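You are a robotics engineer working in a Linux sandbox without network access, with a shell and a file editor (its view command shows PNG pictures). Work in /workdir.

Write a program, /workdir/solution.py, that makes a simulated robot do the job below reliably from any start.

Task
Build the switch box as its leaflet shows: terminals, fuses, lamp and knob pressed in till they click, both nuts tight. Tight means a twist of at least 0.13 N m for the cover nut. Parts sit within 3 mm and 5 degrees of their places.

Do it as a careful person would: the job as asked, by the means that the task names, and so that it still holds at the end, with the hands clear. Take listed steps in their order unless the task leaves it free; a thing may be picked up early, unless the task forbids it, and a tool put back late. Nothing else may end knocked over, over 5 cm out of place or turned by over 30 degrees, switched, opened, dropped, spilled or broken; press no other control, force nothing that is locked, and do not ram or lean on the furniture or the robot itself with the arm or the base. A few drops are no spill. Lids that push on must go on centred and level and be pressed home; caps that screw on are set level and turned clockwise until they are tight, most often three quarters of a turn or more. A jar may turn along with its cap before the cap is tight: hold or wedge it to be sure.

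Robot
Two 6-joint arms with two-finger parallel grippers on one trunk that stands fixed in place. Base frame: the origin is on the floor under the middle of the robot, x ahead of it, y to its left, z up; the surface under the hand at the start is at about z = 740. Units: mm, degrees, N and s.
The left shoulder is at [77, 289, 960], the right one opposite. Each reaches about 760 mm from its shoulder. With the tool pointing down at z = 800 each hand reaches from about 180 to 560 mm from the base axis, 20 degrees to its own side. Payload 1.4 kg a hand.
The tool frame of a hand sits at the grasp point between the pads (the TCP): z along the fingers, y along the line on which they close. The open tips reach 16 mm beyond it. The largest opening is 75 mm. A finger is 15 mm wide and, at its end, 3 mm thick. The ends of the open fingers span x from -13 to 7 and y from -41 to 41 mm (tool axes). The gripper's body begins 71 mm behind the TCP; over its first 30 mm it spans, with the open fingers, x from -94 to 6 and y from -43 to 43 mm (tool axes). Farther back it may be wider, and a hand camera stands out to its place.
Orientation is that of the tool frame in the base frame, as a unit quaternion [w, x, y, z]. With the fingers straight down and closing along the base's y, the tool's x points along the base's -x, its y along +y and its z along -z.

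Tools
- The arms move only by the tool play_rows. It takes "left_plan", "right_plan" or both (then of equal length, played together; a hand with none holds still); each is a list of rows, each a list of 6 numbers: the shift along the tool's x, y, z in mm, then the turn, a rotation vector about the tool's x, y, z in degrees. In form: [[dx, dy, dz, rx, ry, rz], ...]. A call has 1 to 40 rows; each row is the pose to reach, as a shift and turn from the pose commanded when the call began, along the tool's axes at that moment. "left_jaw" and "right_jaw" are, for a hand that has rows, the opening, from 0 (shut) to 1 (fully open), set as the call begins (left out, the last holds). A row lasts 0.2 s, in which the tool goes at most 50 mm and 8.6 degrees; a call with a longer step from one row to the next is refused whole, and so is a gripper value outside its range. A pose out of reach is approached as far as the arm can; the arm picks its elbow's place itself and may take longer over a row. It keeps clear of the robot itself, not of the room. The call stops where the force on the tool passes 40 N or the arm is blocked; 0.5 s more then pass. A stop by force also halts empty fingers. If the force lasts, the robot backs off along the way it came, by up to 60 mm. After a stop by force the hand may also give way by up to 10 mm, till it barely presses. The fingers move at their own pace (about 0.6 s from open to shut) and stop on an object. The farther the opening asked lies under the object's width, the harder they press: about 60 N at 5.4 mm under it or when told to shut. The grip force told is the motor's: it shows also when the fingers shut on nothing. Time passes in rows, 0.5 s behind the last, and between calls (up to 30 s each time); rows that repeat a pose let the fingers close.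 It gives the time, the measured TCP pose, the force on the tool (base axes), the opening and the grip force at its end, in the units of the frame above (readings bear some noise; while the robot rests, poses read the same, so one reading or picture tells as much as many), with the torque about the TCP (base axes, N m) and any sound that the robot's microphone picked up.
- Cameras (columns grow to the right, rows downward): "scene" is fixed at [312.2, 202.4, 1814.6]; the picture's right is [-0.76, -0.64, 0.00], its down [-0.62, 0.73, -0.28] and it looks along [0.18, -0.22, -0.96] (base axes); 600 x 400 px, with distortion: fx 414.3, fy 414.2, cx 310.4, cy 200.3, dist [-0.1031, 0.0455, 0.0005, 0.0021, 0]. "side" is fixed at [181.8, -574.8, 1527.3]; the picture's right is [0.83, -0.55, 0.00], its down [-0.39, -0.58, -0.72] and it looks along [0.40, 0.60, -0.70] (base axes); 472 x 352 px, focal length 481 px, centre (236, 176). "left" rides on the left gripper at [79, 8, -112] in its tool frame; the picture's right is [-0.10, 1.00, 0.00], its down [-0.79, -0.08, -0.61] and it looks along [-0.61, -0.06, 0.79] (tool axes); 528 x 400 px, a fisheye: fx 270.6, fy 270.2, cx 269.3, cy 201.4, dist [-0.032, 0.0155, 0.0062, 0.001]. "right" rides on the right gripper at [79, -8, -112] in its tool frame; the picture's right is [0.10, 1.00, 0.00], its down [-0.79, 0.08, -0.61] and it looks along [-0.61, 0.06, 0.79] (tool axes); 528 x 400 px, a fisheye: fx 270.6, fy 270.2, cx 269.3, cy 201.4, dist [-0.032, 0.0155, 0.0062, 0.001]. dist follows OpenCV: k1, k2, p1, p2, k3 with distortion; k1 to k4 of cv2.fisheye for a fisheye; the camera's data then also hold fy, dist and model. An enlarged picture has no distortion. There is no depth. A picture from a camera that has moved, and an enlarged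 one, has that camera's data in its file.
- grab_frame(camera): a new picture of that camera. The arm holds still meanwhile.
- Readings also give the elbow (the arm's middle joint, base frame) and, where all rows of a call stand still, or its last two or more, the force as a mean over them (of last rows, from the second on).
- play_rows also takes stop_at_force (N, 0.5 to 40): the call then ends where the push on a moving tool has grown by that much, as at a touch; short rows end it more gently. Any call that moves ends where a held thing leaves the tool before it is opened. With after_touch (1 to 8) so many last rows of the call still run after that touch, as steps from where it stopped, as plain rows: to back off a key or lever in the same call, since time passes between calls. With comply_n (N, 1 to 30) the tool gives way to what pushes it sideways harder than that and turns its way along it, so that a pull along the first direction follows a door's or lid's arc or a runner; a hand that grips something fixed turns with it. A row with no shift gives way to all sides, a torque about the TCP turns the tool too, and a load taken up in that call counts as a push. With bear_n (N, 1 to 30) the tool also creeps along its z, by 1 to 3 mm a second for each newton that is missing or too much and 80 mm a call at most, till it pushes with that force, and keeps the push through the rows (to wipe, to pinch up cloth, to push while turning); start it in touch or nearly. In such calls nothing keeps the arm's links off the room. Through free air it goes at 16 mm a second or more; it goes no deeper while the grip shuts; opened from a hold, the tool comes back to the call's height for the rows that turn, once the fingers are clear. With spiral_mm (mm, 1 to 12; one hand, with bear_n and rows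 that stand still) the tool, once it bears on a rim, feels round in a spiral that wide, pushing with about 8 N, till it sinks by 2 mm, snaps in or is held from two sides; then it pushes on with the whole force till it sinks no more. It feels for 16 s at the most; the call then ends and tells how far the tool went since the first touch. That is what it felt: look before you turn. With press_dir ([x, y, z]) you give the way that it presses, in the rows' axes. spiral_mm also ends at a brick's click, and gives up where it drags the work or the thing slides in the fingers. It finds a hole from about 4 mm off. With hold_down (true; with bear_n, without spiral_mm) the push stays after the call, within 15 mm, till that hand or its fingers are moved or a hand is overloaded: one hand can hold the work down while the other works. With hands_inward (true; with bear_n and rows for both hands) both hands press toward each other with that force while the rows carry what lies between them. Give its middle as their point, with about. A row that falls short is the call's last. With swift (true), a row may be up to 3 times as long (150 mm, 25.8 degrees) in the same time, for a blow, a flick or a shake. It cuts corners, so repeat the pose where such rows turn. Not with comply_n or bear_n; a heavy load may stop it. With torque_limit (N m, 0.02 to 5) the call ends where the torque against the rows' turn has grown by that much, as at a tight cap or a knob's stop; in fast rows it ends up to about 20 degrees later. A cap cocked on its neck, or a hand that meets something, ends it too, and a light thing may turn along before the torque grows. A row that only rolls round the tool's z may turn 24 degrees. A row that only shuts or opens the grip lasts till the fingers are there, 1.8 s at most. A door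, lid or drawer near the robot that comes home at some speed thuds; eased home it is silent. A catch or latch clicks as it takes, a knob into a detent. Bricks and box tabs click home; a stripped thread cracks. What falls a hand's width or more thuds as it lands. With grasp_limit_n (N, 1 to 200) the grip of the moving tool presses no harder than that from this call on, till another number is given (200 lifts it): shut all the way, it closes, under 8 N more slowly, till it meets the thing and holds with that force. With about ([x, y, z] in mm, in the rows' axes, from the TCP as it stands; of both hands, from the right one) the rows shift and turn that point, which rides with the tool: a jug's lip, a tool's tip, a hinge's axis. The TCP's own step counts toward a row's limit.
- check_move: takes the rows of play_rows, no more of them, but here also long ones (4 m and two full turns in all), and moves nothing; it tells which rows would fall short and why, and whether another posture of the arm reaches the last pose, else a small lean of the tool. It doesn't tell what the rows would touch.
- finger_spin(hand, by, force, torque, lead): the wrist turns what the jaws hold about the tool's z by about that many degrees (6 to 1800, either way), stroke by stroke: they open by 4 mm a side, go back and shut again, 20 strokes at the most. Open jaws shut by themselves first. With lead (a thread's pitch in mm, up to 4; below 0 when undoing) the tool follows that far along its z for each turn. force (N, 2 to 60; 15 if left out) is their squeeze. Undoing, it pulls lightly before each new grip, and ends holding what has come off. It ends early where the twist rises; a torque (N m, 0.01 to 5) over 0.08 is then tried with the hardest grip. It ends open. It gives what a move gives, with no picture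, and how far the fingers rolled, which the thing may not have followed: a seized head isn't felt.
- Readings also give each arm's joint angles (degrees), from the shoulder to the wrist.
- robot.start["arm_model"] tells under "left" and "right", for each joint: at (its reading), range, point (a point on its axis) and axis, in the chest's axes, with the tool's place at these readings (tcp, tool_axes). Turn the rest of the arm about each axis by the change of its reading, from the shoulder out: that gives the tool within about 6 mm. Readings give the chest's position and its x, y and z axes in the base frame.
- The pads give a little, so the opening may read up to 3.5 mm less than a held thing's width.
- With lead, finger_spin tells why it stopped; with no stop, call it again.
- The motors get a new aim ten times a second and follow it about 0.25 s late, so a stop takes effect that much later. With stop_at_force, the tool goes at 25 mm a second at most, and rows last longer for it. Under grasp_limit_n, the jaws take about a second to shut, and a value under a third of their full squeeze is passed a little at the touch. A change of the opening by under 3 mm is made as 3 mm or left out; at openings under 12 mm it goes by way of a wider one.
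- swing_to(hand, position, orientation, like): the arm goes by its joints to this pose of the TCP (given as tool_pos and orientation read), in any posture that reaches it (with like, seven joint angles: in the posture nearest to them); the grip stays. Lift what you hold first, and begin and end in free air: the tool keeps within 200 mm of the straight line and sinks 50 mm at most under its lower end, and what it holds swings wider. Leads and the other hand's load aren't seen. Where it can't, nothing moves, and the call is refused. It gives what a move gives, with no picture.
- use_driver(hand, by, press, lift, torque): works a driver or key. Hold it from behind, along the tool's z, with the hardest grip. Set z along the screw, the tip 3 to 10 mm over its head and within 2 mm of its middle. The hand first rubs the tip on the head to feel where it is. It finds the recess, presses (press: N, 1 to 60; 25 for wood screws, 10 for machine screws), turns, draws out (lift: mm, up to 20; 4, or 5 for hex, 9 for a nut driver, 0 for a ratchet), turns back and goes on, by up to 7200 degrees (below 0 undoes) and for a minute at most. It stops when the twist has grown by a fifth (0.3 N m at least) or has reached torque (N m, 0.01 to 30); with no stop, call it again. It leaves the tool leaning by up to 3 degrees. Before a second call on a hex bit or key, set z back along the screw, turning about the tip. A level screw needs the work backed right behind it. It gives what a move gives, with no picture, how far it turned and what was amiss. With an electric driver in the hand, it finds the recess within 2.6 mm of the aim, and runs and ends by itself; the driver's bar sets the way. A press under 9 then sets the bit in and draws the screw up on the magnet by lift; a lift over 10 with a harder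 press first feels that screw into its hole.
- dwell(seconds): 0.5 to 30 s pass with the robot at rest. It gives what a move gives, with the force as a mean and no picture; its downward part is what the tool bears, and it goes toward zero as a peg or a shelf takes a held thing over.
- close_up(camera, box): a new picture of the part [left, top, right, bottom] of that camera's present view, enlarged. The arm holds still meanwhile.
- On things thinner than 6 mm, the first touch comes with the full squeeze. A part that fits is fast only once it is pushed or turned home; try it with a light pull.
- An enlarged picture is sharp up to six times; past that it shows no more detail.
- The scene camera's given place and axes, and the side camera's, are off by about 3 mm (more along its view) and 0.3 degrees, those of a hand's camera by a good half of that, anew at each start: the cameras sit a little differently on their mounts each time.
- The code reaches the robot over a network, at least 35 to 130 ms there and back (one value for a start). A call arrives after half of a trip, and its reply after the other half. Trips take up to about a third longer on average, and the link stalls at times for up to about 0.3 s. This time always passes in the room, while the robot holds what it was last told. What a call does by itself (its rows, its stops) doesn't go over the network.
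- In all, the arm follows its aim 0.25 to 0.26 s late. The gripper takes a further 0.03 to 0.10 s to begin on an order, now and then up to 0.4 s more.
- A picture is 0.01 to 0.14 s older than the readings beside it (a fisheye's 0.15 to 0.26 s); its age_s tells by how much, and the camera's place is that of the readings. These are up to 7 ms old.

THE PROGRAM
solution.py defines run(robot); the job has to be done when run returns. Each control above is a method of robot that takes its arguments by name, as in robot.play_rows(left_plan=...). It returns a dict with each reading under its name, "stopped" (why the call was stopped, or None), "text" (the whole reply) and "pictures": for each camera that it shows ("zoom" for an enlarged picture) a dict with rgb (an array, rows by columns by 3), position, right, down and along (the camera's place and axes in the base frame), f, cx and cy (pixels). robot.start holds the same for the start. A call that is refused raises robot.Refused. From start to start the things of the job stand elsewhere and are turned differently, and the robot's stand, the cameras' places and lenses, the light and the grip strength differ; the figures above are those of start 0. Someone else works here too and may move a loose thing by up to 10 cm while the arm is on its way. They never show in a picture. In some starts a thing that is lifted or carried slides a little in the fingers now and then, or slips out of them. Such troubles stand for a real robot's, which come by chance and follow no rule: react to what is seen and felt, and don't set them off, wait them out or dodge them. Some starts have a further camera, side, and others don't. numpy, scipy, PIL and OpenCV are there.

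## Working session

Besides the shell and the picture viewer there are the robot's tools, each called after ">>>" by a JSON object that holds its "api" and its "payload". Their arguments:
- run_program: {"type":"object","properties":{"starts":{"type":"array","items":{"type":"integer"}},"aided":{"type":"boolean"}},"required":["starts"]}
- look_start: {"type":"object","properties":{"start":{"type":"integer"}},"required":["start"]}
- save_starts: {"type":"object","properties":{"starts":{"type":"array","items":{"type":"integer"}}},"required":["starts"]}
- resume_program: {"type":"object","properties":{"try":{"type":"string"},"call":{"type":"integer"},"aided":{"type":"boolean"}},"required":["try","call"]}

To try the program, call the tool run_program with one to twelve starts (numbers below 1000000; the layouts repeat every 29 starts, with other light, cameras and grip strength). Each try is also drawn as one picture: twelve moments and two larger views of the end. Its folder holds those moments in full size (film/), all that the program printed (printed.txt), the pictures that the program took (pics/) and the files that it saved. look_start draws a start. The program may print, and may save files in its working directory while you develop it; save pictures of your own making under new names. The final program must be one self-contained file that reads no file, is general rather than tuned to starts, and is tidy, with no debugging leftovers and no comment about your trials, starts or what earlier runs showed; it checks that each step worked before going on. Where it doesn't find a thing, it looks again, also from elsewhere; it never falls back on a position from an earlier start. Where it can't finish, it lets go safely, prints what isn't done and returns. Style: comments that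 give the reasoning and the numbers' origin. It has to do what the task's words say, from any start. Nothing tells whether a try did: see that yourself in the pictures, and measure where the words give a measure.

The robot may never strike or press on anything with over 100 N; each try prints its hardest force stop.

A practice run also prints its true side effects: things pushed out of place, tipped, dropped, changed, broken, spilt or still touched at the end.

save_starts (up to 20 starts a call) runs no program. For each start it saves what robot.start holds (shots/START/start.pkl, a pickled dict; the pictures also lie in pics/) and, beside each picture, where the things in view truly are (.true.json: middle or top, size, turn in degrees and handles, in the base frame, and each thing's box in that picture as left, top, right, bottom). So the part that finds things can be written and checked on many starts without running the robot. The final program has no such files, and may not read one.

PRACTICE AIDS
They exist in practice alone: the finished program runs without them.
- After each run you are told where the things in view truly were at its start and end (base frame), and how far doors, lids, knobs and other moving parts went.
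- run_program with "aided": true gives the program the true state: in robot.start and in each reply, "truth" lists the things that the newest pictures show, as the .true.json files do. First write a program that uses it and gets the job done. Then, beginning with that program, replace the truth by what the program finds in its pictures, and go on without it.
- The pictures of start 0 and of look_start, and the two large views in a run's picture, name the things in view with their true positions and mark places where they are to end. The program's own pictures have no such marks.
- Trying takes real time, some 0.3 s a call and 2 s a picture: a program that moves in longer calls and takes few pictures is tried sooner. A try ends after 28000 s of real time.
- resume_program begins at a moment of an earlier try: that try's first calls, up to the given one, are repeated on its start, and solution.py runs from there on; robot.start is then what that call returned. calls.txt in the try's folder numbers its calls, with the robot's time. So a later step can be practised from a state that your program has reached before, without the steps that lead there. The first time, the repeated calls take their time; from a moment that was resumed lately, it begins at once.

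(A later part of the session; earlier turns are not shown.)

```bash
cd /workdir; cat lib/job.py; cat lib/geometry.py; cat exp/dev.py; cat lib/tracing.py lib/devtools.py
```

```text
from hands import *

# ----------------------------------------------------------------------------------------------------
# The job
# ----------------------------------------------------------------------------------------------------


def leaflet():
    """The parts with their seats, in the leaflet's order. The heights follow from the shapes."""
    steps = [(Part(name + ' terminal', TERMINAL, tone), Seat((RAIL_X, y, 18.6), 'click', 8.2, 3, (Y,)))
             for name, tone, y in zip(('green', 'blue', 'grey'), ('green', 'blue', 'pale'), SLOTS)]
    steps += [(Part('fuse carrier', FUSE, 'pale'), Seat((RAIL_X, y, 22.4), 'click', 9.3, 8.6)) for y in HOLDERS]
    steps += [(Part('cable grommet', GROMMET, 'dark'), Seat((NOTCH_X, y, 29.3), 'push', 21.3, 0, (X,), (0.45, 2.5, 1.2, 1.5), 7))
              for y in (NOTCH_Y, -NOTCH_Y)]
    steps += [(Part('cover panel', COVER, 'pale'), Seat((0, 0, COVER_TOP), 'push', 16, 0, within=(0.6, 2.5, 0.8, 0.35), gap=4.5))]
    steps += [(Part('cover nut', NUT, 'brass'), Seat((0, y, 51.9), 'thread', 13.4, 6.1, within=(0.6, 3, 1.2, 3), gap=4.5))
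              for y in STUDS]
    steps += [(Part('fluted knob', KNOB, 'dark'), Seat((*SHAFT, 53.7), 'click', 9.3, 3, within=(0.6, 2.5, 1.2, 3))),
              (Part('pilot lamp', LAMP, 'red'), Seat((*LAMP_HOLE, 44.8), 'click', 15.8, 3, within=(0.6, 2.5, 1.2, 3)))]
    return steps


def patch(x0, x1, y0, y1):
    """A grid of points on the board's level."""
    return np.array(list(itertools.product(np.linspace(x0, x1, 30), np.linspace(y0, y1, 50), [BOARD_TOP])))


class Job:
    def __init__(self, robot):
        self.robot, self.steps = robot, leaflet()
        self.bench = Bench([part for part, _ in self.steps])
        self.hands = {arm: Hand(arm, self.bench) for arm in (Arm(robot, side) for side in SIDE)}
        self.troubles = Mishap, Blocked, robot.Refused
        self.correction = np.eye(4)         # of the scene camera's place

    # Finding

    def overview(self):
        """An enlarged scene picture of the board and a margin round it."""
        (x, y), (dx, dy) = self.bench.board[:2, 3], BOARD_HALF + 75
        view = scene_view(self.robot, patch(x - dx, x + dx - 30, y - dy, y + dy), 5.5, 2.0)
        view.T = self.correction @ view.T
        return view

    def glances(self):
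        """Views of the room in the arms' reach: from the scene camera, then from the hands."""
        for _ in range(2):
            yield scene_view(self.robot, patch(330, 720, -300, 330), 2.5, 1.0)
        for arm in self.hands:
            arm.swing(ik(arm.hand, pointing((400, 60 * SIDE[arm.hand], BOARD_TOP + 250), lean=10)))
            view = arm.look(patch(400, 640, -230, 270))
            arm.swing(self.hands[arm].parked)
            yield view

    def find_board(self):
        """Finds the box and the board round it. The board's height corrects the scene camera's."""
        bench = self.bench
        for glance in self.glances():
            fit = locate(glance, BOX, shift((520, 20, BOARD_TOP)), 160)
            if fit.found > 0.45:
                bench.board = bench.box = fit.T
                view = self.overview()
                board = locate(view, GROUND, fit.T, 20, 8).T
                self.correction = shift(Z * (BOARD_TOP - board[2, 3]))
                bench.board, bench.box, view.T = self.correction @ board, self.correction @ board, self.correction @ view.T
                return view
        raise Mishap('the box is not to be seen')

    def missing(self):
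        return [part for part in self.bench.parts if part.T is None]

    def find_missing(self, view, spot, ghosts=()):
        """Looks for the missing parts in a view; for the cover, round a spot, on its rest or on the board."""
        bench = self.bench
        if bench.cover.T is None:
            fit = max((locate(view, COVER.shape, frame(bench.board[:3, :3], (*spot[:2], BOARD_TOP + z + COVER_TOP - RIM)), 120)
                       for z in (NEST_TOP, 0)), key=lambda fit: fit.found)
            bench.cover.T = fit.T if fit.found > 0.45 else None
        Finder(view, bench, [part for part in self.missing() if part is not bench.cover]).find(ghosts)
        trace('SURVEY missing', [p.name for p in self.missing()], view=view, items=[(p.kind.shape, p.T) for p in bench.parts if p.T is not None] + [(BOX, bench.box)])

    def survey(self, view=None):
        """Finds the box and all loose parts anew with the scene camera. Both arms have to be parked."""
        bench, view = self.bench, view or self.overview()
        shape, T = bench.landmark()
        fit = locate(view, shape, T, 120)
        trace('survey box', fit.found, untwist(inv(T) @ fit.T))
        if fit.found < 0.45:
            raise Mishap('the box is not to be seen')
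        bench.move_box(T, fit.T)
        for part in bench.parts:
            part.T = part.T if part.seated else None
        self.find_missing(view, apply(bench.board, (*COVER_REST, 0)), bench.ghosts)

    def seek(self):
        """Looks for what is still missing with the hands' cameras: where it seemed to be, then all over the board."""
        bench = self.bench
        grid = [(x, y, 0) for y in (-290, -100, 100, 290) for x in (-110, 70)]
        for spot in [spot for _, spot in bench.ghosts[::-1][:2]] + list(apply(bench.board, grid)):
            if self.missing():
                self.find_missing(self.use(list(self.hands)[int(spot[1] < 0)]).look_over(spot, 125), spot)

    # Working

    def use(self, arm):
        """The hand of an arm, once the other one is out of its way."""
        for other, hand in self.hands.items():
            if other is not arm:
                hand.park()
        return self.hands[arm]

    def plan(self, name, seat, failed):
        """The moves that bring a loose part of this name to a seat, the nearest one if it can be taken."""
        parts = [part for part in self.bench.parts if part.name == name and not part.seated and part.T is not None]
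        parts.sort(key=lambda part: norm((self.bench.box @ seat.T - part.T)[:3, 3]))
        for bold, part in itertools.product((False, True), parts):
            moves = Planner(self.bench, list(self.hands), part, bold).plan(seat, failed)
            if moves:
                trace('PLAN', name, [__import__('devtools').describe(move, self.bench.box) for move in moves])
                return moves
        raise Mishap('no %s is %s' % (name, 'in reach' if parts else 'to be seen'))

    def install(self, name, seat):
        """Brings a part to a seat, makes it fast and sees that it is home. Goes on from wherever a mishap leaves it."""
        move, fast, failed, troubled = None, False, [], False
        self.bench.ghosts.clear()
        for _ in range(10):
            try:
                if troubled:
                    for hand in self.hands.values():
                        hand.withdraw()
                    self.survey()
                    self.seek()
                    troubled = False
                if not (move and move.part.seated):
                    for move in self.plan(name, seat, failed):
                        hand = self.use(move.arm)
                        if not hand.pick(move.part, move):
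                            break
                        if not move.last:
                            hand.lay(move)
                    if not hand.part:
                        continue
                    fast = hand.insert(seat, move)
                if self.finish(seat, move, fast):
                    return True
            except self.troubles as trouble:
                print('%s: %s' % (name, trouble))
                trace('TROUBLE', name, trouble)
                troubled = True
                failed += [(move.arm, move.index)] if move else []
        return False

    def finish(self, seat, move, fast):
        """Works on a seated part till it is fast and a picture shows it home."""
        hand, part = self.use(move.arm), move.part
        for attempt in range(5):
            height = hand.inspect(part, seat, move)
            # A click may have gone unheard; a part that is home after two hard pushes more is taken as fast.
            part.done = height < (2 if fast else 0.7) and (fast or attempt > 1 and seat.fastening == 'click')
            if part.done:
                return True
            if seat.fastening == 'thread':
                fast = hand.screw(part, seat, move, height)
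            else:
                fast |= hand.push(part, seat, move, height)
        return False

    def prepare(self):
        for arm, hand in self.hands.items():
            arm.swing(hand.parked)
        self.survey(self.find_board())
        for hand in self.hands.values():
            if not self.use(hand.arm).calibrate():
                raise Mishap('the %s hand does not find the box' % hand.arm.hand)
        self.seek()

    def do(self):
        self.prepare()
        for part, seat in self.steps:
            checkpoint(self, part.name)
            if not self.install(part.name, seat):
                return


def run(robot):
    job = Job(robot)
    try:
        job.do()
    except job.troubles as trouble:
        print(trouble)
    for hand in job.hands.values():
        try:
            hand.withdraw()
        except job.troubles as trouble:
            print(trouble)
    undone = [part.name for part in job.bench.parts if not part.done]
    print('Not done: ' + ', '.join(undone) if undone else 'The switch box is built.')
import functools
import heapq
import itertools

import cv2
import numpy as np
from scipy.spatial import ConvexHull, cKDTree
from scipy.spatial.transform import Rotation
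from tracing import trace, checkpoint

# ----------------------------------------------------------------------------------------------------
# Geometry. Poses are 4 x 4 matrices, lengths are in mm and angles in degrees.
# ----------------------------------------------------------------------------------------------------

X, Y, Z = np.eye(3)


def rot(vector):
    """The rotation matrix of a rotation vector."""
    return cv2.Rodrigues(np.radians(np.asarray(vector, float)))[0]


def rvec(R):
    return Rotation.from_matrix(R[:3, :3]).as_rotvec(degrees=True)


def frame(R=np.eye(3), p=(0, 0, 0)):
    T = np.eye(4)
    T[:3, :3], T[:3, 3] = R, p
    return T


def shift(p):
    return frame(p=p)


def turn(vector, about=(0, 0, 0)):
    R = rot(vector)
    return frame(R, about - R @ about)


def inv(T):
    return frame(T[:3, :3].T, -T[:3, :3].T @ T[:3, 3])


def apply(T, points):
    return np.asarray(points, float) @ T[:3, :3].T + T[:3, 3]


def twist(v):
    """A pose from a shift and a rotation vector."""
    return frame(rot(v[3:]), v[:3])


def untwist(T):
    return np.r_[T[:3, 3], rvec(T)]


def norm(v):
    return np.linalg.norm(v, axis=-1)


def unit(v):
    v = np.asarray(v, float)
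    return v / np.maximum(norm(v), 1e-9)[..., None]


def angle(a, b):
    return np.degrees(np.arccos(np.clip(unit(a) @ unit(b), -1, 1)))


def between(A, B, share):
    return frame(A[:3, :3] @ rot(share * rvec(inv(A) @ B)), A[:3, 3] + share * (B - A)[:3, 3])


def rectangle(x0, x1, y0, y1, cut=0.0):
    """The outline of a rectangle, its corners cut off by `cut`."""
    if not cut:
        return [(x0, y0), (x1, y0), (x1, y1), (x0, y1)]
    return [(x0 + cut, y0), (x1 - cut, y0), (x1, y0 + cut), (x1, y1 - cut),
            (x1 - cut, y1), (x0 + cut, y1), (x0, y1 - cut), (x0, y0 + cut)]


# ----------------------------------------------------------------------------------------------------
# Kinematics, with the link lengths of robot.start["arm_model"]. The joints are taken as azimuth,
# shoulder, elbow, wrist pitch, wrist yaw and roll, with the same signs for both arms.
# ----------------------------------------------------------------------------------------------------

SIDE = {'left': 1, 'right': -1}
BASE = {hand: np.array([60.0, 300.0 * side, 960.0]) for hand, side in SIDE.items()}
SHOULDER_OUT, UPPER_ARM, FOREARM, WRIST = 20.0, 264.0, np.array([245.0, 0.0, 60.0]), 74.0
TCP = np.array([44.0, 0.0, 166.3])             # from the wrist's middle, in the tool's axes
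DOWN = np.diag([-1.0, 1.0, -1.0])              # the tool's axes with the fingers straight down
# The arm model's ranges, cut to the room ahead. The arm is straight at an elbow of 14 and stops following at 24.
JOINT_LOW = np.array([-100, -60, 24, -88, -88, -118.0])
JOINT_HIGH = np.array([100, 110, 165, 88, 88, 118.0])


def chain(hand, q):
    """The tool's pose, and a point on each joint's axis with that axis."""
    R = rot(Z * q[0])
    points, axes = [BASE[hand]], [Z]
    for link, bend in ((X * SHOULDER_OUT, q[1]), (Z * UPPER_ARM, q[2] - 90), (FOREARM, q[3] - 90)):
        points.append(points[-1] + R @ link)
        axes.append(R[:, 1])
        R = R @ rot(Y * bend)
    points += [points[-1] - R[:, 2] * WRIST] * 2
    axes.append(R[:, 0])
    R = R @ rot(X * q[4])
    axes.append(R[:, 2])
    R = R @ rot(Z * q[5]) @ DOWN
    return frame(R, points[-1] + R @ TCP), np.array(points), np.array(axes)


def fk(hand, q):
    return chain(hand, q)[0]


def jacobian(hand, q, point=(0, 0, 0)):
    """Shift of a point of the tool and turn of the tool, in the base's axes, for a degree of each joint."""
    T, points, axes = chain(hand, q)
    return np.vstack([np.radians(np.cross(axes, apply(T, point) - points)).T, axes.T])


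def ik(hand, T):
    """The joints for one tool pose or an array of them. Out of reach, the elbow comes out straight."""
    R = T[..., :3, :3]
    wrist = T[..., :3, 3] - R @ TCP - BASE[hand]
    azimuth = np.arctan2(wrist[..., 1], wrist[..., 0])
    c, s = np.cos(azimuth)[..., None], np.sin(azimuth)[..., None]
    R = R @ DOWN
    out, across = c * R[..., 0, :] + s * R[..., 1, :], c * R[..., 1, :] - s * R[..., 0, :]
    pitch = np.arctan2(out[..., 2], R[..., 2, 2])
    x = norm(wrist[..., :2]) - SHOULDER_OUT + WRIST * np.sin(pitch)
    z = wrist[..., 2] + WRIST * np.cos(pitch)
    fore = norm(FOREARM)
    bend = np.arccos(np.clip((x * x + z * z - UPPER_ARM ** 2 - fore ** 2) / (2 * UPPER_ARM * fore), -1, 1))
    shoulder = np.arctan2(x, z) - np.arctan2(fore * np.sin(bend), UPPER_ARM + fore * np.cos(bend))
    elbow = bend + np.arctan2(FOREARM[2], FOREARM[0])
    yaw, roll = np.arcsin(np.clip(-across[..., 2], -1, 1)), np.arctan2(across[..., 0], across[..., 1])
    return np.degrees(np.stack([azimuth, shoulder, elbow, np.pi + pitch - shoulder - elbow, yaw, roll], axis=-1))


def joint_room(q):
    """How far the nearest joint is from its limit. Near straight, the elbow's degrees are worth less."""
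    return np.minimum((q - JOINT_LOW) * [1, 1, 0.3, 1, 1, 1], JOINT_HIGH - q).min(axis=-1)


def weight_torques(hand, q):
    """Rough torques (N m) of the links' weights on the joints; only their pattern matters."""
    T, points, axes = chain(hand, q)
    masses = np.array([0, 1.2, 1.0, 0.45, 0.4, 0.7])
    middles = np.vstack([(points[:5] + points[1:]) / 2, points[5] + T[:3, 2] * 75])
    return np.array([np.cross(masses[j:] @ (middles[j:] - points[j]), -Z * 9.81e-3) @ axes[j] for j in range(6)])


def adjoint(T):
    """Takes a twist in the frame T into the frame that T is given in."""
    R = T[:3, :3]
    return np.block([[R, np.radians(np.cross(T[:3, 3], R.T)).T], [np.zeros((3, 3)), R]])


def spread_in(T, deviations):
    """The covariance, in a part's frame, of a twist with these deviations in the frame T (given in the part's)."""
    return adjoint(T) @ np.diag(np.square(deviations)) @ adjoint(T).T
import sys;sys.path.insert(0,'/workdir/lib')
import job,hands,tracing,numpy as np
from tracing import *
RESUME=None      # (run folder, call)
NUTS=True
HIDE=True
def truth(name):
    t=S['robot'].truth
    if not t: return ''
    t=t if isinstance(t,list) else t['things']
    return [(x['centre'],x['foot_top_z'],x['yaw'],x['tilt']) for x in t if x['name'] in (name,'switch box') and x['centre'][2]>768 and abs(x['centre'][0]-520)<70]
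insp=hands.Hand.inspect
def inspect(self,part,seat,move):
    h=insp(self,part,seat,move);trace('   truth',truth(part.name));return h
hands.Hand.inspect=inspect
if not NUTS:
    fin=job.Job.finish
    def finish(self,seat,move,fast):
        if seat.fastening!='thread': return fin(self,seat,move,fast)
        self.use(move.arm).inspect(move.part,seat,move);move.part.done=True;return True
    job.Job.finish=finish
if HIDE:
    seek=job.Job.seek
    def hidden(self):
        job.Job.seek=seek;old=[p.T for p in self.bench.parts]
        for p in self.bench.parts:
            if p is not self.bench.cover: p.T=None
        seek(self)
        for p,T in zip(self.bench.parts,old): trace('HAND-FOUND',p.name,None if p.T is None else p.T[:3,3],T[:3,3]);p.T=T
    job.Job.seek=hidden
def run(robot):
    if not RESUME: return job.run(Counting(robot))
    j=restore(robot,*RESUME);j.troubles=job.Mishap,job.Blocked,robot.Refused
    n=sum(p.done for p in j.bench.parts);j.steps=j.steps[len(j.steps)-12+n:];j.prepare=lambda:None
    job.Job,J=(lambda robot:j),job.Job
    tracing.checkpoint0=tracing.checkpoint
    def ck(o,tag):
        job.Job=J;p=o.__dict__.pop('prepare',None);tracing.checkpoint(o,tag)
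    job.checkpoint=ck
    job.run(S['robot'])
"""Development only: lines with trace(...) are stripped from the final program."""
import numpy as np,os,time,pickle
np.set_printoptions(precision=2,suppress=True,linewidth=250)
S=dict(n=0,on=False,robot=None,t0=time.time(),pics=True)
def fmt(a):
    if isinstance(a,(float,np.floating)): return f'{a:.2f}'
    return str(a)
def trace(*a,view=None,items=()):
    if not S['on']: return
    tag=''
    if view is not None and S['pics']:
        from devtools import draw,Image
        S['n']+=1;tag=f" #{S['n']}";os.makedirs('dbg',exist_ok=True)
        Image.fromarray(draw(view,items,1.5,1.4)).save(f"dbg/{S['n']:03d}.jpg",quality=88)
        import things
        names={id(getattr(things,k)):k for k in('BOX','FIXTURES')};names.update({id(k.shape):k.name for k in vars(things).values() if type(k).__name__=='Kind'})
        def nm(sh): return names.get(id(sh),'gripper')
        with open(f"dbg/{S['n']:03d}.pkl",'wb') as f: pickle.dump(dict(what=a[0],call=S['robot'].calls if S['robot'] else 0,rgb=view.rgb,f=view.f,centre=view.centre,T=view.T,items=[(nm(i[0]),i[1]) for i in items],screens=[(nm(sh),T,g,sh.high[1] if nm(sh)!='gripper' else 2*(abs(sh.hulls[0][0,1])-.4)) for sh,T,g in view.screens]),f)
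    r=S['robot']
    with open('trace.txt','a') as f: print(f"[{r.calls if r else ''} {time.time()-S['t0']:.0f}s]",*map(fmt,a),tag,file=f)
class Counting:
    def __init__(s,robot): s.r=robot;s.start=robot.start;s.Refused=robot.Refused;s.calls=0;s.time=0;s.truth=robot.start.get('truth');S['robot']=s;S['on']=True
    def __getattr__(s,n):
        f=getattr(s.r,n)
        def g(**k):
            r=f(**k);s.calls+=1;s.last=r
            if r.get('truth'): s.truth=r['truth']
            s.time=r.get('time_s',getattr(s,'time',0))
            return r
        return g

def checkpoint(obj,tag=''):
    """Saves the program's state, so that resume_program can go on from this call."""
    r=S['robot']
    if not S['on'] or r is None: return
    os.makedirs('ckpt',exist_ok=True)
    class P(pickle.Pickler):
        def persistent_id(s,o):
            if o is r: return 'robot'
            if o is r.Refused: return 'refused'
            if type(o).__name__=='Kind': return 'kind:'+o.name
            if isinstance(o,dict) and 'pictures' in o and 'text' in o: return 'reply'
    with open(f'ckpt/{r.calls:04d}.pkl','wb') as f: P(f).dump((obj,S['n']))
    trace('CKPT',r.calls,tag,'t=',getattr(r,'time',0))
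def restore(robot,name,call):
    import things
    r=Counting(robot);r.calls=call
    class U(pickle.Unpickler):
        def persistent_load(s,i):
            if i=='robot': return r
            if i=='refused': return robot.Refused
            if i=='reply': return robot.start
            return getattr(things,i[5:].upper())
    obj,S['n']=U(open(f'/workdir/runs/{name}/ckpt/{call:04d}.pkl','rb')).load()
    return obj
import sys,json,glob,pickle,time
from things import *
from PIL import Image
np.set_printoptions(precision=2,suppress=True,linewidth=200)
KINDS={'cover panel':COVER,'cable grommet':GROMMET,'cover nut':NUT,'fuse carrier':FUSE,'pilot lamp':LAMP,'fluted knob':KNOB,'grey terminal':TERMINAL,'blue terminal':TERMINAL,'green terminal':TERMINAL}
TONES={'cover panel':'pale','cable grommet':'dark','cover nut':'brass','fuse carrier':'pale','pilot lamp':'red','fluted knob':'dark','grey terminal':'pale','blue terminal':'blue','green terminal':'green'}
def truth_of(i):
    th={}
    for f in glob.glob(f'/workdir/shots/{i%29}/pics/*.true.json'):
        for t in json.load(open(f))['things']: th[(t['name'],tuple(t['centre']))]=t
    return list(th.values())
def truth_bench(th):
    c=[t for t in th if t['name']=='switch box'][0]['centre'];B=shift([c[0],c[1],752]);parts=[]
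    for t in th:
        if t['name'] in KINDS:
            k=KINDS[t['name']];T=shift(t['centre'])@turn(Z*(t['yaw']+90))@turn(X*t['tilt'])
            if k is COVER: T=shift([t['centre'][0],t['centre'][1],767])
            parts.append(Part(t['name'],k,TONES[t['name']],T))
    return Bench(parts,B,B)
class FakeRobot:
    def __init__(s,i): s.start=pickle.load(open(f'/workdir/shots/{i}/start.pkl','rb'))
def draw(view,items,scale=1,gain=1.0):
    im=np.clip(cv2.resize(view.rgb,None,fx=scale,fy=scale,interpolation=cv2.INTER_CUBIC)*gain,0,255).astype(np.uint8)
    for it in items:
        sh,T=it[:2];col=it[2] if len(it)>2 else (255,0,255)
        p,t=view.visible(sh,T)
        for u,v in (view.project(apply(T,p))+.5)*scale-.5:
            cv2.circle(im,(int(u*16),int(v*16)),10,col,-1,cv2.LINE_AA,4)
    return im
def sheet(ims,cols,name='/workdir/tmp/m.png'):
    h=max(i.shape[0] for i in ims);w=max(i.shape[1] for i in ims)
    W=np.zeros((h*((len(ims)+cols-1)//cols),w*cols,3),np.uint8)
    for i,m in enumerate(ims): W[(i//cols)*h:(i//cols)*h+m.shape[0],(i%cols)*w:(i%cols)*w+m.shape[1]]=m
    Image.fromarray(W).save(name)
def describe(m,B):
    def tl(T):
        T=T@m.grasp;return f"{'CD' if T[2,0]<0 else 'BD'}{angle(T[:3,2],-Z):.0f}"
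    e=inv(B)@m.end;sk=rvec(m.part.kind.nearest_twin(m.start,m.lies)@inv(m.lies))
    return ('' if norm(sk)<1 else f'SKEW{sk.round()} ')+f"{m.arm.hand[0]} w{m.width:.0f} d{m.part.kind.depths[m.index]} {tl(m.start)}>{tl(m.end)} ({m.costs[0]:.1f},{m.costs[1]:.1f})"+('' if m.last else f"@{e[0,3]:.0f},{e[1,3]:.0f},{e[2,3]:.0f}")

def load_dbg(f):
    import things
    d=pickle.load(open(f,'rb'))
    def sh(n,w=0): return gripper_shape(round(w)) if n=='gripper' else getattr(things,n) if n.isupper() else getattr(things,n.upper()).shape
    v=View(dict(rgb=d['rgb'],f=d['f'],cx=d['centre'][0]+.5,cy=d['centre'][1]+.5),d['T'],[(sh(n,w),T,g) for n,T,g,w in d['screens']])
    return d['what'],v,d['items']
```

```bash
cd /workdir; cat lib/finding.py lib/vision.py
```

```text
from things import *

# ----------------------------------------------------------------------------------------------------
# Finding the things
# ----------------------------------------------------------------------------------------------------

# Colours are taken as logarithms against the board's, which takes out the light. Hues: red and blue over green.
# A shaded face is lit by the wood round it, so each hue is taken as the way from two thirds of it to the whole.
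HUES = {'wood': (0, 0), 'plain': (-0.19, 0.18), 'blue': (-0.54, 0.61), 'green': (-0.73, -0.34),
        'brass': (-0.02, -0.45), 'red': (1.08, -0.07)}
TABLE_COLOUR = np.array([0.25, 0.27, 0.18])
# Plain things differ in their level of green: black is -0.3 (0.1 where it gleams), a grey terminal 0.4, a fuse 0.77.
BLACK_BELOW, DARK_BELOW, PALE_ABOVE, FUSE_ABOVE = -0.55, 0.22, -0.15, 0.58


def outlines(view, shape, T, tone=None):
    """The outlines of a shape's solids in a view; with a tone, of those that have it (pale, if not painted)."""
    return [cv2.convexHull(view.project(apply(T, hull)).astype(np.float32))[:, 0]
            for k, hull in enumerate(shape.hulls) if tone in (None, shape.tones.get(k, 'pale'))]


def fill(image, polygons, value, rim=0):
    for polygon in polygons:
        polygon = np.int32(np.clip(polygon, -1e4, 1e4) * 16)
        cv2.fillConvexPoly(image, polygon, value, shift=4)
        if rim:
            cv2.polylines(image, [polygon], True, value, 2 * rim, shift=4)
    return image


def on_level(view, uv, z):
    """The point at the height z that shows at a pixel."""
    ray = view.rays(uv)[0]
    return view.T[:3, 3] + ray * (z - view.T[2, 3]) / min(ray[2], -0.01)


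def along_sight(view, T, z):
    """T, shifted along the line of sight till its origin is at the height z."""
    return frame(T[:3, :3], on_level(view, view.project(T[:3, 3]), z))


def level_spread(T, aside, up, tilt, yaw):
    """The covariance of the pose T from its deviations in the room's axes."""
    return spread_in(frame(T[:3, :3].T), (aside, aside, up, tilt, tilt, yaw))


def locate(view, shape, T, reach, rise=0.05):
    """The best fit of a large thing that stands level, within `reach` mm of T and turned any way."""
    pixels, best = reach * view.f / norm(T[:3, 3] - view.T[:3, 3]), None
    for yaw in sorted(range(-87, 91, 3), key=abs):
        for S in search(view, shape, T @ turn(Z * yaw), pixels, count=2):
            start = along_sight(view, frame(T[:3, :3] @ rot(Z * yaw), S[:3, 3]), T[2, 3])
            fit = Fit([view], shape, start, (8, 8, rise, 0.02, 0.02, 3), (12, 8, 6, 4, 2.5, 1.5, 1.2))
            best = fit if best is None or fit.found * fit.count > best.found * best.count else best
        if best.found > 0.6:
            break
    return best


class Finder:
    """Finds loose parts in one view: by colour, then by outline in every way that they may lie, then by edges."""

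    def __init__(self, view, bench, parts):
        self.view, self.bench, self.parts, self.sightings = view, bench, list(parts), {}
        view.screens += [(BOX, bench.box, 0.5), (FIXTURES, bench.board, -1.0)]
        log = np.log(cv2.GaussianBlur(view.rgb.astype(np.float32), (0, 0), 1.2) + 10)
        uv = view.grid(30)
        ground = np.array([on_level(view, p, bench.board[2, 3]) for p in uv])
        off_board = (np.abs(apply(inv(bench.board), ground)[:, :2]) > BOARD_HALF).any(axis=1)
        wood = log[uv[:, 1].astype(int), uv[:, 0].astype(int)] - np.outer(off_board, TABLE_COLOUR)
        log -= np.median(wood[view.unscreened(ground) | (np.arange(len(uv)) == 0)], axis=0).astype(np.float32)
        self.level = log[..., 1]
        far = np.array([np.minimum(*((log[..., 0] - self.level - share * red) ** 2
                                     + (log[..., 2] - self.level - share * blue) ** 2 for share in (0.67, 1)))
                        for red, blue in HUES.values()])
        like = np.exp((far.min(axis=0) - far) / 0.008)
        like = dict(zip(HUES, like / like.sum(axis=0)))
        # The board's sheen is half plain, so the less plain a pixel is, the darker it has to be to count as dark.
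        plain = np.minimum((log[..., 2] - log[..., 0]) / np.ptp(HUES['plain']), 1)
        like['dark'] = np.maximum(like['plain'] * (self.level < DARK_BELOW - 0.8 * (1 - plain)), self.level < BLACK_BELOW)
        like['pale'] = like['plain'] * np.clip(0.5 + 2 * (self.level - PALE_ABOVE), 0.3, 1)
        # A pixel votes for a tone (1) or against it (-1); where a known thing has that tone, it says nothing.
        self.votes = {tone: (2 * share - 1) * view.rgb.any(axis=2) for tone, share in like.items()}
        for shape, T, _ in view.screens:
            if shape is not FIXTURES:
                self.strike_out(shape, T)
        for part in bench.parts:
            if part.T is not None and part not in parts:
                self.strike_out(part.kind.shape, part.T)

    def strike_out(self, shape, T):
        """Small parts may still be found on the box and the cover, where those have another tone."""
        if (apply(inv(self.view.T) @ T, shape.corners)[:, 2] > 1).any():
            for tone, votes in self.votes.items():
                fill(votes, outlines(self.view, shape, T, tone if shape in (BOX, COVER.shape) else None), 0, rim=3)

    def find(self, ghosts=()):
        """Gives the parts their poses, the surest first, but none where it has proved a ghost."""
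        while self.parts:
            blobs = {tone: self.blobs(tone) for tone in {part.tone for part in self.parts}}
            options = [(*self.sighting(part, blob), part) for part in self.parts for blob in blobs[part.tone]]
            options = [(worth, score, T, part) for worth, score, T, part in options if score > 0.45
                       and not any(kind is part.kind and norm(T[:3, 3] - spot) < 8 for kind, spot in ghosts)]
            if not options:
                break
            worth, score, T, part = max(options, key=lambda option: 0.5 * option[0] + option[1])
            trace('found', part.name, worth, score, np.r_[T[:3, 3], T[2, :3]], np.sort([o[1] for o in options if o[3] is part])[-3:])
            part.T = T
            self.strike_out(part.kind.shape, T)
            self.parts.remove(part)

    def blobs(self, tone):
        """Boxes round the patches of a tone: left, top, width, height and their area."""
        mask = cv2.morphologyEx(np.uint8(self.votes[tone] > 0.2), cv2.MORPH_OPEN, np.ones((7, 7)))
        return [tuple(blob) for blob in cv2.connectedComponentsWithStats(mask)[2][1:] if blob[4] > 150]

    def sighting(self, part, blob):
        """The pose in which the part explains a blob best: how much speaks for it, how well (0 to 1) it fits, the pose."""
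        key = part.kind, part.tone, blob
        if key not in self.sightings:
            self.sightings[key] = max(self.candidates(part, blob), key=lambda option: option[0], default=(0, 0, None))
        return self.sightings[key]

    def ways(self, part, spot):
        """Groups of like poses that a part may have at a spot, with a toll for an unlikely lie, and if they lean."""
        kind, board = part.kind, self.bench.board
        local = apply(inv(board), spot)
        leans = [np.eye(4)] + [turn(np.cross(Z, board[:3, k]) * np.sign(local[k]) * degrees)
                               for k in (0, 1) for degrees in (17, 33) if abs(abs(local[k]) - BOARD_HALF[k] - 5) < 22]
        for (k, lie), lean in itertools.product(enumerate(kind.lies), leans):
            yaws = np.arange(0, 360 // (len(kind.twins) if abs(lie[2, 2]) > 0.9 else 1), 15)
            for some in np.split(yaws, 4 if len(yaws) == 24 else 1):
                yield 0.02 * k, lean is not leans[0], [shift(spot) @ lean @ turn(Z * yaw) @ lie for yaw in some]
        for T in self.bench.stands(kind):
            if norm((T[:3, 3] - spot)[:2] / [2, 1]) < 15:
                yield -0.15, False, [T @ turn(Z * yaw) for yaw in (-8, 0, 8)]

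    def rested(self, part, T):
        """T, shifted along the line of sight till the part rests on what is under it. A slight tilt is dropped."""
        up = part.kind.up(T)
        level = angle(up, Z) < 6
        if level:
            T = frame(rot(np.degrees(np.cross(up, Z))) @ T[:3, :3], T[:3, 3])
        for _ in range(3):
            skin = apply(T, part.kind.shape.skin)
            floor = self.bench.floor(T[None, :3, 3] if level else skin, part)
            T = along_sight(self.view, T, T[2, 3] + np.percentile(floor - skin[:, 2], 100 if level else 97))
        return T

    def unpropped(self, part, T):
        """Whether a part is tilted without bearing on two levels. It may still lean on a neighbour, but seldom does."""
        skin = apply(T, part.kind.shape.skin)
        floor = self.bench.floor(skin, part)
        return angle(part.kind.up(T), Z) > 3 and np.ptp(floor[skin[:, 2] - floor < (skin[:, 2] - floor).min() + 4.5]) < 5

    def candidates(self, part, blob):
        view, shape = self.view, part.kind.shape
        middle, z = np.add(blob[:2], np.divide(blob[2:4], 2)), self.bench.board[2, 3]
        z = self.bench.floor(on_level(view, middle, z + 10)[None], part)[0]
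        spot = on_level(view, middle, z + 10) - 10 * Z
        scale = view.f / max(apply(inv(view.T), spot)[2], 1)       # pixels a mm; the outlines are matched at one a mm
        area = blob[4] / scale ** 2
        if not 60 < area < 3500:
            return
        radius = int(1.3 * part.kind.radius) + 4
        size = (np.divide(blob[2:4], scale) + 2 * radius).astype(int)
        corner = middle - size * scale / 2

        def cut(image):
            warp = np.c_[np.eye(2) * scale, corner]
            return cv2.warpAffine(cv2.blur(image, (round(scale),) * 2), warp, size.tolist(), flags=cv2.WARP_INVERSE_MAP | 1)

        def outline(T, origin, extent):
            return fill(np.zeros(extent[::-1], np.float32), [(p - origin) / scale for p in outlines(view, shape, T)], 1)

        def match(T):
            template = outline(T, view.project(T[:3, 3]) - radius * scale, (2 * radius,) * 2)
            _, gain, _, at = cv2.minMaxLoc(cv2.matchTemplate(votes, template, cv2.TM_CCORR))
            return gain, frame(T[:3, :3], on_level(view, corner + np.add(at, radius) * scale, T[2, 3]))
        votes = np.max([cut(self.votes[tone]) for tone in {part.tone, *shape.tones.values()}], axis=0)
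        matches = [(*max(map(match, poses), key=lambda m: m[0]), toll, leans) for toll, leans, poses in self.ways(part, spot)]
        matches.sort(key=lambda m: -m[0] * (1 - 2 * m[2]))
        matches = matches[:10] + [(gain, T, toll, True) for gain, T, toll, leans in matches[:2] if toll >= 0 and not leans]
        blurs = np.array([2, 1.3, 0.8, 0.6]) * scale ** 0.8 + 0.4
        for gain, T, toll, leans in matches:
            if gain > max(0.7 * matches[0][0], 0.4 * min(area, 400)):
                tilt = 9 if leans else 0.1
                T = self.rested(part, Fit([view], shape, T, level_spread(T, 3, 0.5, tilt, 10), blurs).T)
                fit = Fit([view], shape, T, level_spread(T, 1, 0.1, 0.1, 3), blurs[-2:])
                inside = outline(fit.T, corner, size) > 0
                filled = votes[inside].sum() / max(inside.sum(), min(area, 1.3 * inside.sum()), 1)
                score = fit.found * (0.5 + 0.5 * filled) + 0.15 * filled
                if part.tone == 'pale' and inside.any():
                    light = np.percentile(cut(self.level)[inside], 70)
                    score -= np.clip((FUSE_ABOVE - light) * (1 if part.kind is FUSE else -1), 0, 0.15)
                worth = fit.evidence(view, 1.6 * scale) / (4 * part.kind.radius) + 0.5 * filled - toll
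                worth -= 0.15 * self.unpropped(part, fit.T)
                trace('  cand', part.name, fit.T[:3, 3], fit.T[2, :3], gain, toll, self.unpropped(part, fit.T), fit.found, filled, score, worth)
                yield worth, score, fit.T
from models import *

# ----------------------------------------------------------------------------------------------------
# Fitting shapes to pictures
# ----------------------------------------------------------------------------------------------------


def camera_frame(picture):
    axes = np.array([picture['right'], picture['down'], picture['along']], float).T
    return frame(Rotation.from_matrix(axes).as_matrix(), picture['position'])


def lens_pixels(picture, points):
    """Where points (camera's frame) show in a camera's whole picture, with its lens's distortion."""
    ray = points[:, :2] / np.maximum(points[:, 2:], 1)
    r = norm(ray)[:, None] + 1e-9
    d = picture.get('dist', np.zeros(4))
    if picture.get('model') == 'fisheye':
        t = np.arctan(r)
        ray = ray * t / r * (1 + d[0] * t ** 2 + d[1] * t ** 4 + d[2] * t ** 6 + d[3] * t ** 8)
    else:
        ray = ray * (1 + d[0] * np.minimum(r, 1) ** 2 + d[1] * np.minimum(r, 1) ** 4)
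    return ray * [picture['f'], picture.get('fy', picture['f'])] + [picture['cx'], picture['cy']]


def zoom_box(picture, points, least=0):
    """The part of a camera's picture to enlarge so that it shows the points, if any of them are in view."""
    size = np.array(picture['rgb'].shape[1::-1])
    uv = np.clip(lens_pixels(picture, points), 0, size)
    # An enlarged picture gains detail up to six times.
    form = np.ones(2) if picture.get('model') == 'fisheye' else size / size[0]
    half = np.minimum(form * max((np.ptp(uv, axis=0) / form).max() / 2 + 3, size[0] / 12, least), size / 2)
    middle = np.clip((uv.min(axis=0) + uv.max(axis=0)) / 2, half, size - half)
    return [int(v) for v in np.r_[middle - half, middle + half]]


def sample(image, uv):
    return cv2.remap(image, np.float32(uv[None]), None, cv2.INTER_LINEAR, borderMode=cv2.BORDER_REPLICATE)[0].astype(float)


class View:
    """An enlarged (so undistorted) picture, its camera's pose, and the things that may hide others in it."""

    def __init__(self, picture, T, screens=()):
        self.rgb, self.T, self.screens = picture['rgb'], T, list(screens)
        self.f, self.centre = picture['f'], np.array([picture['cx'], picture['cy']]) - 0.5
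        self.size = np.array(self.rgb.shape[1::-1])
        self.tone = cv2.GaussianBlur(self.rgb.astype(np.float32), (0, 0), 0.8) + 25

    def pixels(self, points):
        """Pixels of points that are given in the camera's frame."""
        return points[..., :2] / np.maximum(points[..., 2:], 1) * self.f + self.centre

    def project(self, points):
        return self.pixels(apply(inv(self.T), points))

    def rays(self, uv):
        return np.c_[(np.atleast_2d(uv) - self.centre) / self.f, np.ones(len(np.atleast_2d(uv)))] @ self.T[:3, :3].T

    def grid(self, n):
        """Pixels that are spread evenly over the picture, n by n."""
        return (np.array(list(np.ndindex(n, n))) + 0.5) / n * self.size

    def inside(self, uv, rim=3):
        return ((uv >= rim) & (uv <= self.size - 1 - rim)).all(axis=-1)

    def unscreened(self, points):
        """Which points no screen hides."""
        free = np.ones(len(points), bool)
        for shape, place, grow in self.screens:
            back = inv(place)
            free[free] = ~shape.hides(apply(back, points[free]), apply(back, self.T[:3, 3]), grow)
        return free

    def visible(self, shape, T):
        """Points and tangents (shape's frame) of the edges that can be seen with the shape at T."""
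        eye = apply(inv(T), self.T[:3, 3])
        points, tangents = shape.edges(eye)
        end_on = np.abs((unit(points - eye) * tangents).sum(axis=1)) > 0.97
        keep = np.flatnonzero(self.inside(self.project(apply(T, points))) & ~end_on)
        keep = keep[~shape.hides(points[keep], eye)]
        keep = keep[self.unscreened(apply(T, points[keep]))]
        return points[keep], tangents[keep]

    def normals(self, points, tangents):
        """Pixels of edge points (camera's frame) and the edges' normals in the picture."""
        uv = self.pixels(points)
        along = unit(self.pixels(points + 0.2 * tangents) - uv)
        return uv, np.c_[-along[:, 1], along[:, 0]]

    def crossings(self, uv, normal, reach):
        """Edges met within `reach` pixels along each normal: their offsets and their weights (0 to 1)."""
        steps = np.arange(-reach - 2, reach + 3)
        along = np.c_[normal[:, 1], -normal[:, 0]]
        profile = 0
        for side in (-2, 0, 2):
            at = (uv[:, None] + side * along[:, None] + steps[:, None] * normal[:, None]).astype(np.float32)
            profile = profile + cv2.remap(self.tone, at, None, cv2.INTER_LINEAR, borderMode=cv2.BORDER_REPLICATE) / 3
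        slope = norm(profile[:, 2:] - profile[:, :-2])
        before, here, after = slope[:, :-2], slope[:, 1:-1], slope[:, 2:]
        peak = (here > before) & (here >= after)
        offset = steps[2:-2] + peak * 0.5 * (before - after) / np.minimum(before - 2 * here + after, -1e-6)
        # An edge is to count alike in light and shade. A step of 8 % is about three times the pictures' grain.
        step = norm((profile[:, 3:-1] - profile[:, 1:-3]) / profile[:, 2:-2])
        return offset, peak * step ** 3 / (step ** 3 + 0.08 ** 3)

    def misses(self, points, tangents, T, blur):
        """Each edge point's miss in pixels, its weight, and its derivative by a twist in the shape's frame.

        Edges that are found farther off than about `blur` pixels count little."""
        C = inv(self.T) @ T
        seen = apply(C, points)
        uv, normal = self.normals(seen, tangents @ C[:3, :3].T)
        offset, weight = self.crossings(uv, normal, int(2.5 * blur) + 1)
        weight = weight * np.exp(-0.5 * (offset / blur) ** 2)
        miss = (weight * offset).sum(axis=1) / (weight.sum(axis=1) + 1e-6)
        slope = np.c_[normal, -(normal * seen[:, :2]).sum(axis=1) / seen[:, 2]] * self.f / seen[:, 2:] @ C[:3, :3]
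        return miss, weight.max(axis=1), np.c_[slope, np.radians(np.cross(points, slope))]


class Fit:
    """A shape moved from T till its edges lie on those of the pictures.

    `spread` is the covariance (or six deviations) of the twist, in the shape's frame, by which the shape may
    differ from `prior`. `found` is the share of its `count` visible edge points that the pictures show."""

    def __init__(self, views, shape, T, spread, blurs=(6, 4, 2.5, 1.5, 1.2), prior=None):
        prior = T if prior is None else prior
        spread = np.asarray(spread, float)
        stiff = np.linalg.inv(spread) if spread.ndim == 2 else np.diag(spread ** -2.0)
        found, self.information = np.zeros(0), np.zeros((6, 6))
        for blur in blurs:
            seen = [(view, *view.visible(shape, T)) for view in views]
            seen = [s for s in seen if len(s[1]) > 3]
            for _ in range(3 if seen else 0):
                terms = [view.misses(points, tangents, T, blur) for view, points, tangents in seen]
                miss, found, slope = (np.concatenate(x) for x in zip(*terms))
                # Neighbouring points err alike, so each counts as a measure to two blurs only.
                weighted = slope * found[:, None] / (2 * blur) ** 2
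                self.information = weighted.T @ slope
                pull = weighted.T @ miss - stiff @ untwist(inv(prior) @ T)
                T = T @ twist(np.linalg.solve(self.information + stiff, pull))
        self.T, self.count, self.found = T, len(found), found.sum() / max(len(found), 1)
        self.shown = found, [apply(T, points) for _, points, _ in seen]
        self.change = untwist(inv(prior) @ T)
        self.strain = float(self.change @ stiff @ self.change)
        self.spread = np.linalg.inv(self.information + stiff)

    def evidence(self, view, cell):
        """The length of edges, in cells of so many pixels, that speak for the fit, less those that speak against it.

        Edges that fall together in the picture count once."""
        found, points = self.shown
        if not len(points):
            return 0.0
        cells = np.unique(view.project(points[0]) // cell, axis=0, return_inverse=True)[1].ravel()
        return (np.bincount(cells, found) / np.bincount(cells) - 0.35).sum()


def search(view, shape, T, reach, turns=(0,), count=3):
    """Poses of the shape whose edges suit the picture best, up to `reach` pixels aside and turned by `turns`."""
    small = cv2.resize(np.log(view.tone), None, fx=0.5, fy=0.5, interpolation=cv2.INTER_AREA)
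    gx, gy = (cv2.Sobel(small, cv2.CV_32F, *d, scale=0.25) for d in ((1, 0), (0, 1)))
    whole = np.sqrt((gx ** 2 + gy ** 2).sum(axis=2))
    n = int(reach / 2)
    maps = []
    for a in np.arange(12) * np.pi / 12:
        across = norm(gx * np.cos(a) + gy * np.sin(a))
        suits = (across / (whole + 1e-6)) ** 8 * whole ** 2 / (whole ** 2 + 0.15 ** 2)
        maps.append(np.pad(cv2.GaussianBlur(suits.astype(np.float32), (0, 0), 1.2), n))
    points, tangents = view.visible(shape, T)
    if len(points) < 4:
        return [T]
    some = slice(None, None, 1 + len(points) // 300)
    middle = apply(inv(view.T) @ T, points.mean(axis=0))
    results = []
    for degrees in turns:
        C = turn(unit(middle) * degrees) @ inv(view.T) @ T
        uv, normal = view.normals(apply(C, points[some]), tangents[some] @ C[:3, :3].T)
        kind = np.round(np.arctan2(normal[:, 1], normal[:, 0]) * 12 / np.pi).astype(int) % 12
        score = np.zeros((2 * n + 1, 2 * n + 1), np.float32)
        for (u, v), k in zip((uv[view.inside(uv)] / 2).astype(int), kind[view.inside(uv)]):
            score += maps[k][v:v + 2 * n + 1, u:u + 2 * n + 1]
        for v, u in np.argwhere((score == cv2.dilate(score, np.ones((5, 5)))) & (score > 0.7 * score.max())):
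            aim = np.r_[(view.pixels(middle) + 2 * np.array([u - n, v - n]) - view.centre) / view.f, 1]
            results.append((score[v, u], view.T @ turn(np.degrees(np.cross(unit(middle), unit(aim)))) @ C))
    results.sort(key=lambda result: -result[0])
    return [pose for _, pose in results[:count]] or [T]


def scene_view(robot, points, zoom, scale):
    """Enlarged scene pictures that cover the points, joined into one view straight down with `scale` pixels a mm."""
    lens = robot.grab_frame(camera='scene')['pictures']['scene']
    size, axes = np.array(lens['rgb'].shape[1::-1]), camera_frame(lens)[:3, :3]
    T = frame(np.c_[-Y, -X, -Z], lens['position'])
    f = scale * (T[2, 3] - points[:, 2].min())
    seen = apply(inv(T), points)
    uv = seen[:, :2] / seen[:, 2:] * f
    lens_matrix = np.c_[np.eye(3, 2) * f, np.r_[-uv.min(axis=0), 1]]
    rgb = np.zeros((*np.ptp(uv, axis=0).astype(int)[::-1], 3), np.uint8)
    # The tiles overlap by an eighth, since an enlarged picture doesn't bend as the whole one does.
    uv = np.clip(lens_pixels(lens, apply(inv(camera_frame(lens)), points)), 0, size)
    half, pitch = size / zoom / 2, size / zoom * 7 / 8
    for tile in np.unique((uv - uv.min(axis=0)) // pitch, axis=0):
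        middle = np.clip(uv.min(axis=0) + (tile + 0.5) * pitch, half, size - half)
        picture = robot.close_up(camera='scene', box=[int(v) for v in np.r_[middle - half, middle + half]])['pictures']['zoom']
        view = View(picture, camera_frame(picture))
        # Each picture has its own exposure; that of the whole one is taken for all.
        some = view.grid(30)
        whole = sample(lens['rgb'], lens_pixels(lens, view.rays(some) @ axes * 1000))
        gain = np.median((whole + 1) / (sample(view.rgb, some) + 1))
        warp = lens_matrix @ T[:3, :3].T @ view.T[:3, :3] @ np.linalg.inv(np.c_[np.eye(3, 2) * view.f, np.r_[view.centre, 1]])
        cv2.warpPerspective(cv2.convertScaleAbs(view.rgb, alpha=gain), warp, rgb.shape[1::-1], rgb,
                            cv2.INTER_LINEAR, cv2.BORDER_TRANSPARENT)
    return View({'rgb': rgb, 'f': f, 'cx': lens_matrix[0, 2] + 0.5, 'cy': lens_matrix[1, 2] + 0.5}, T)
```

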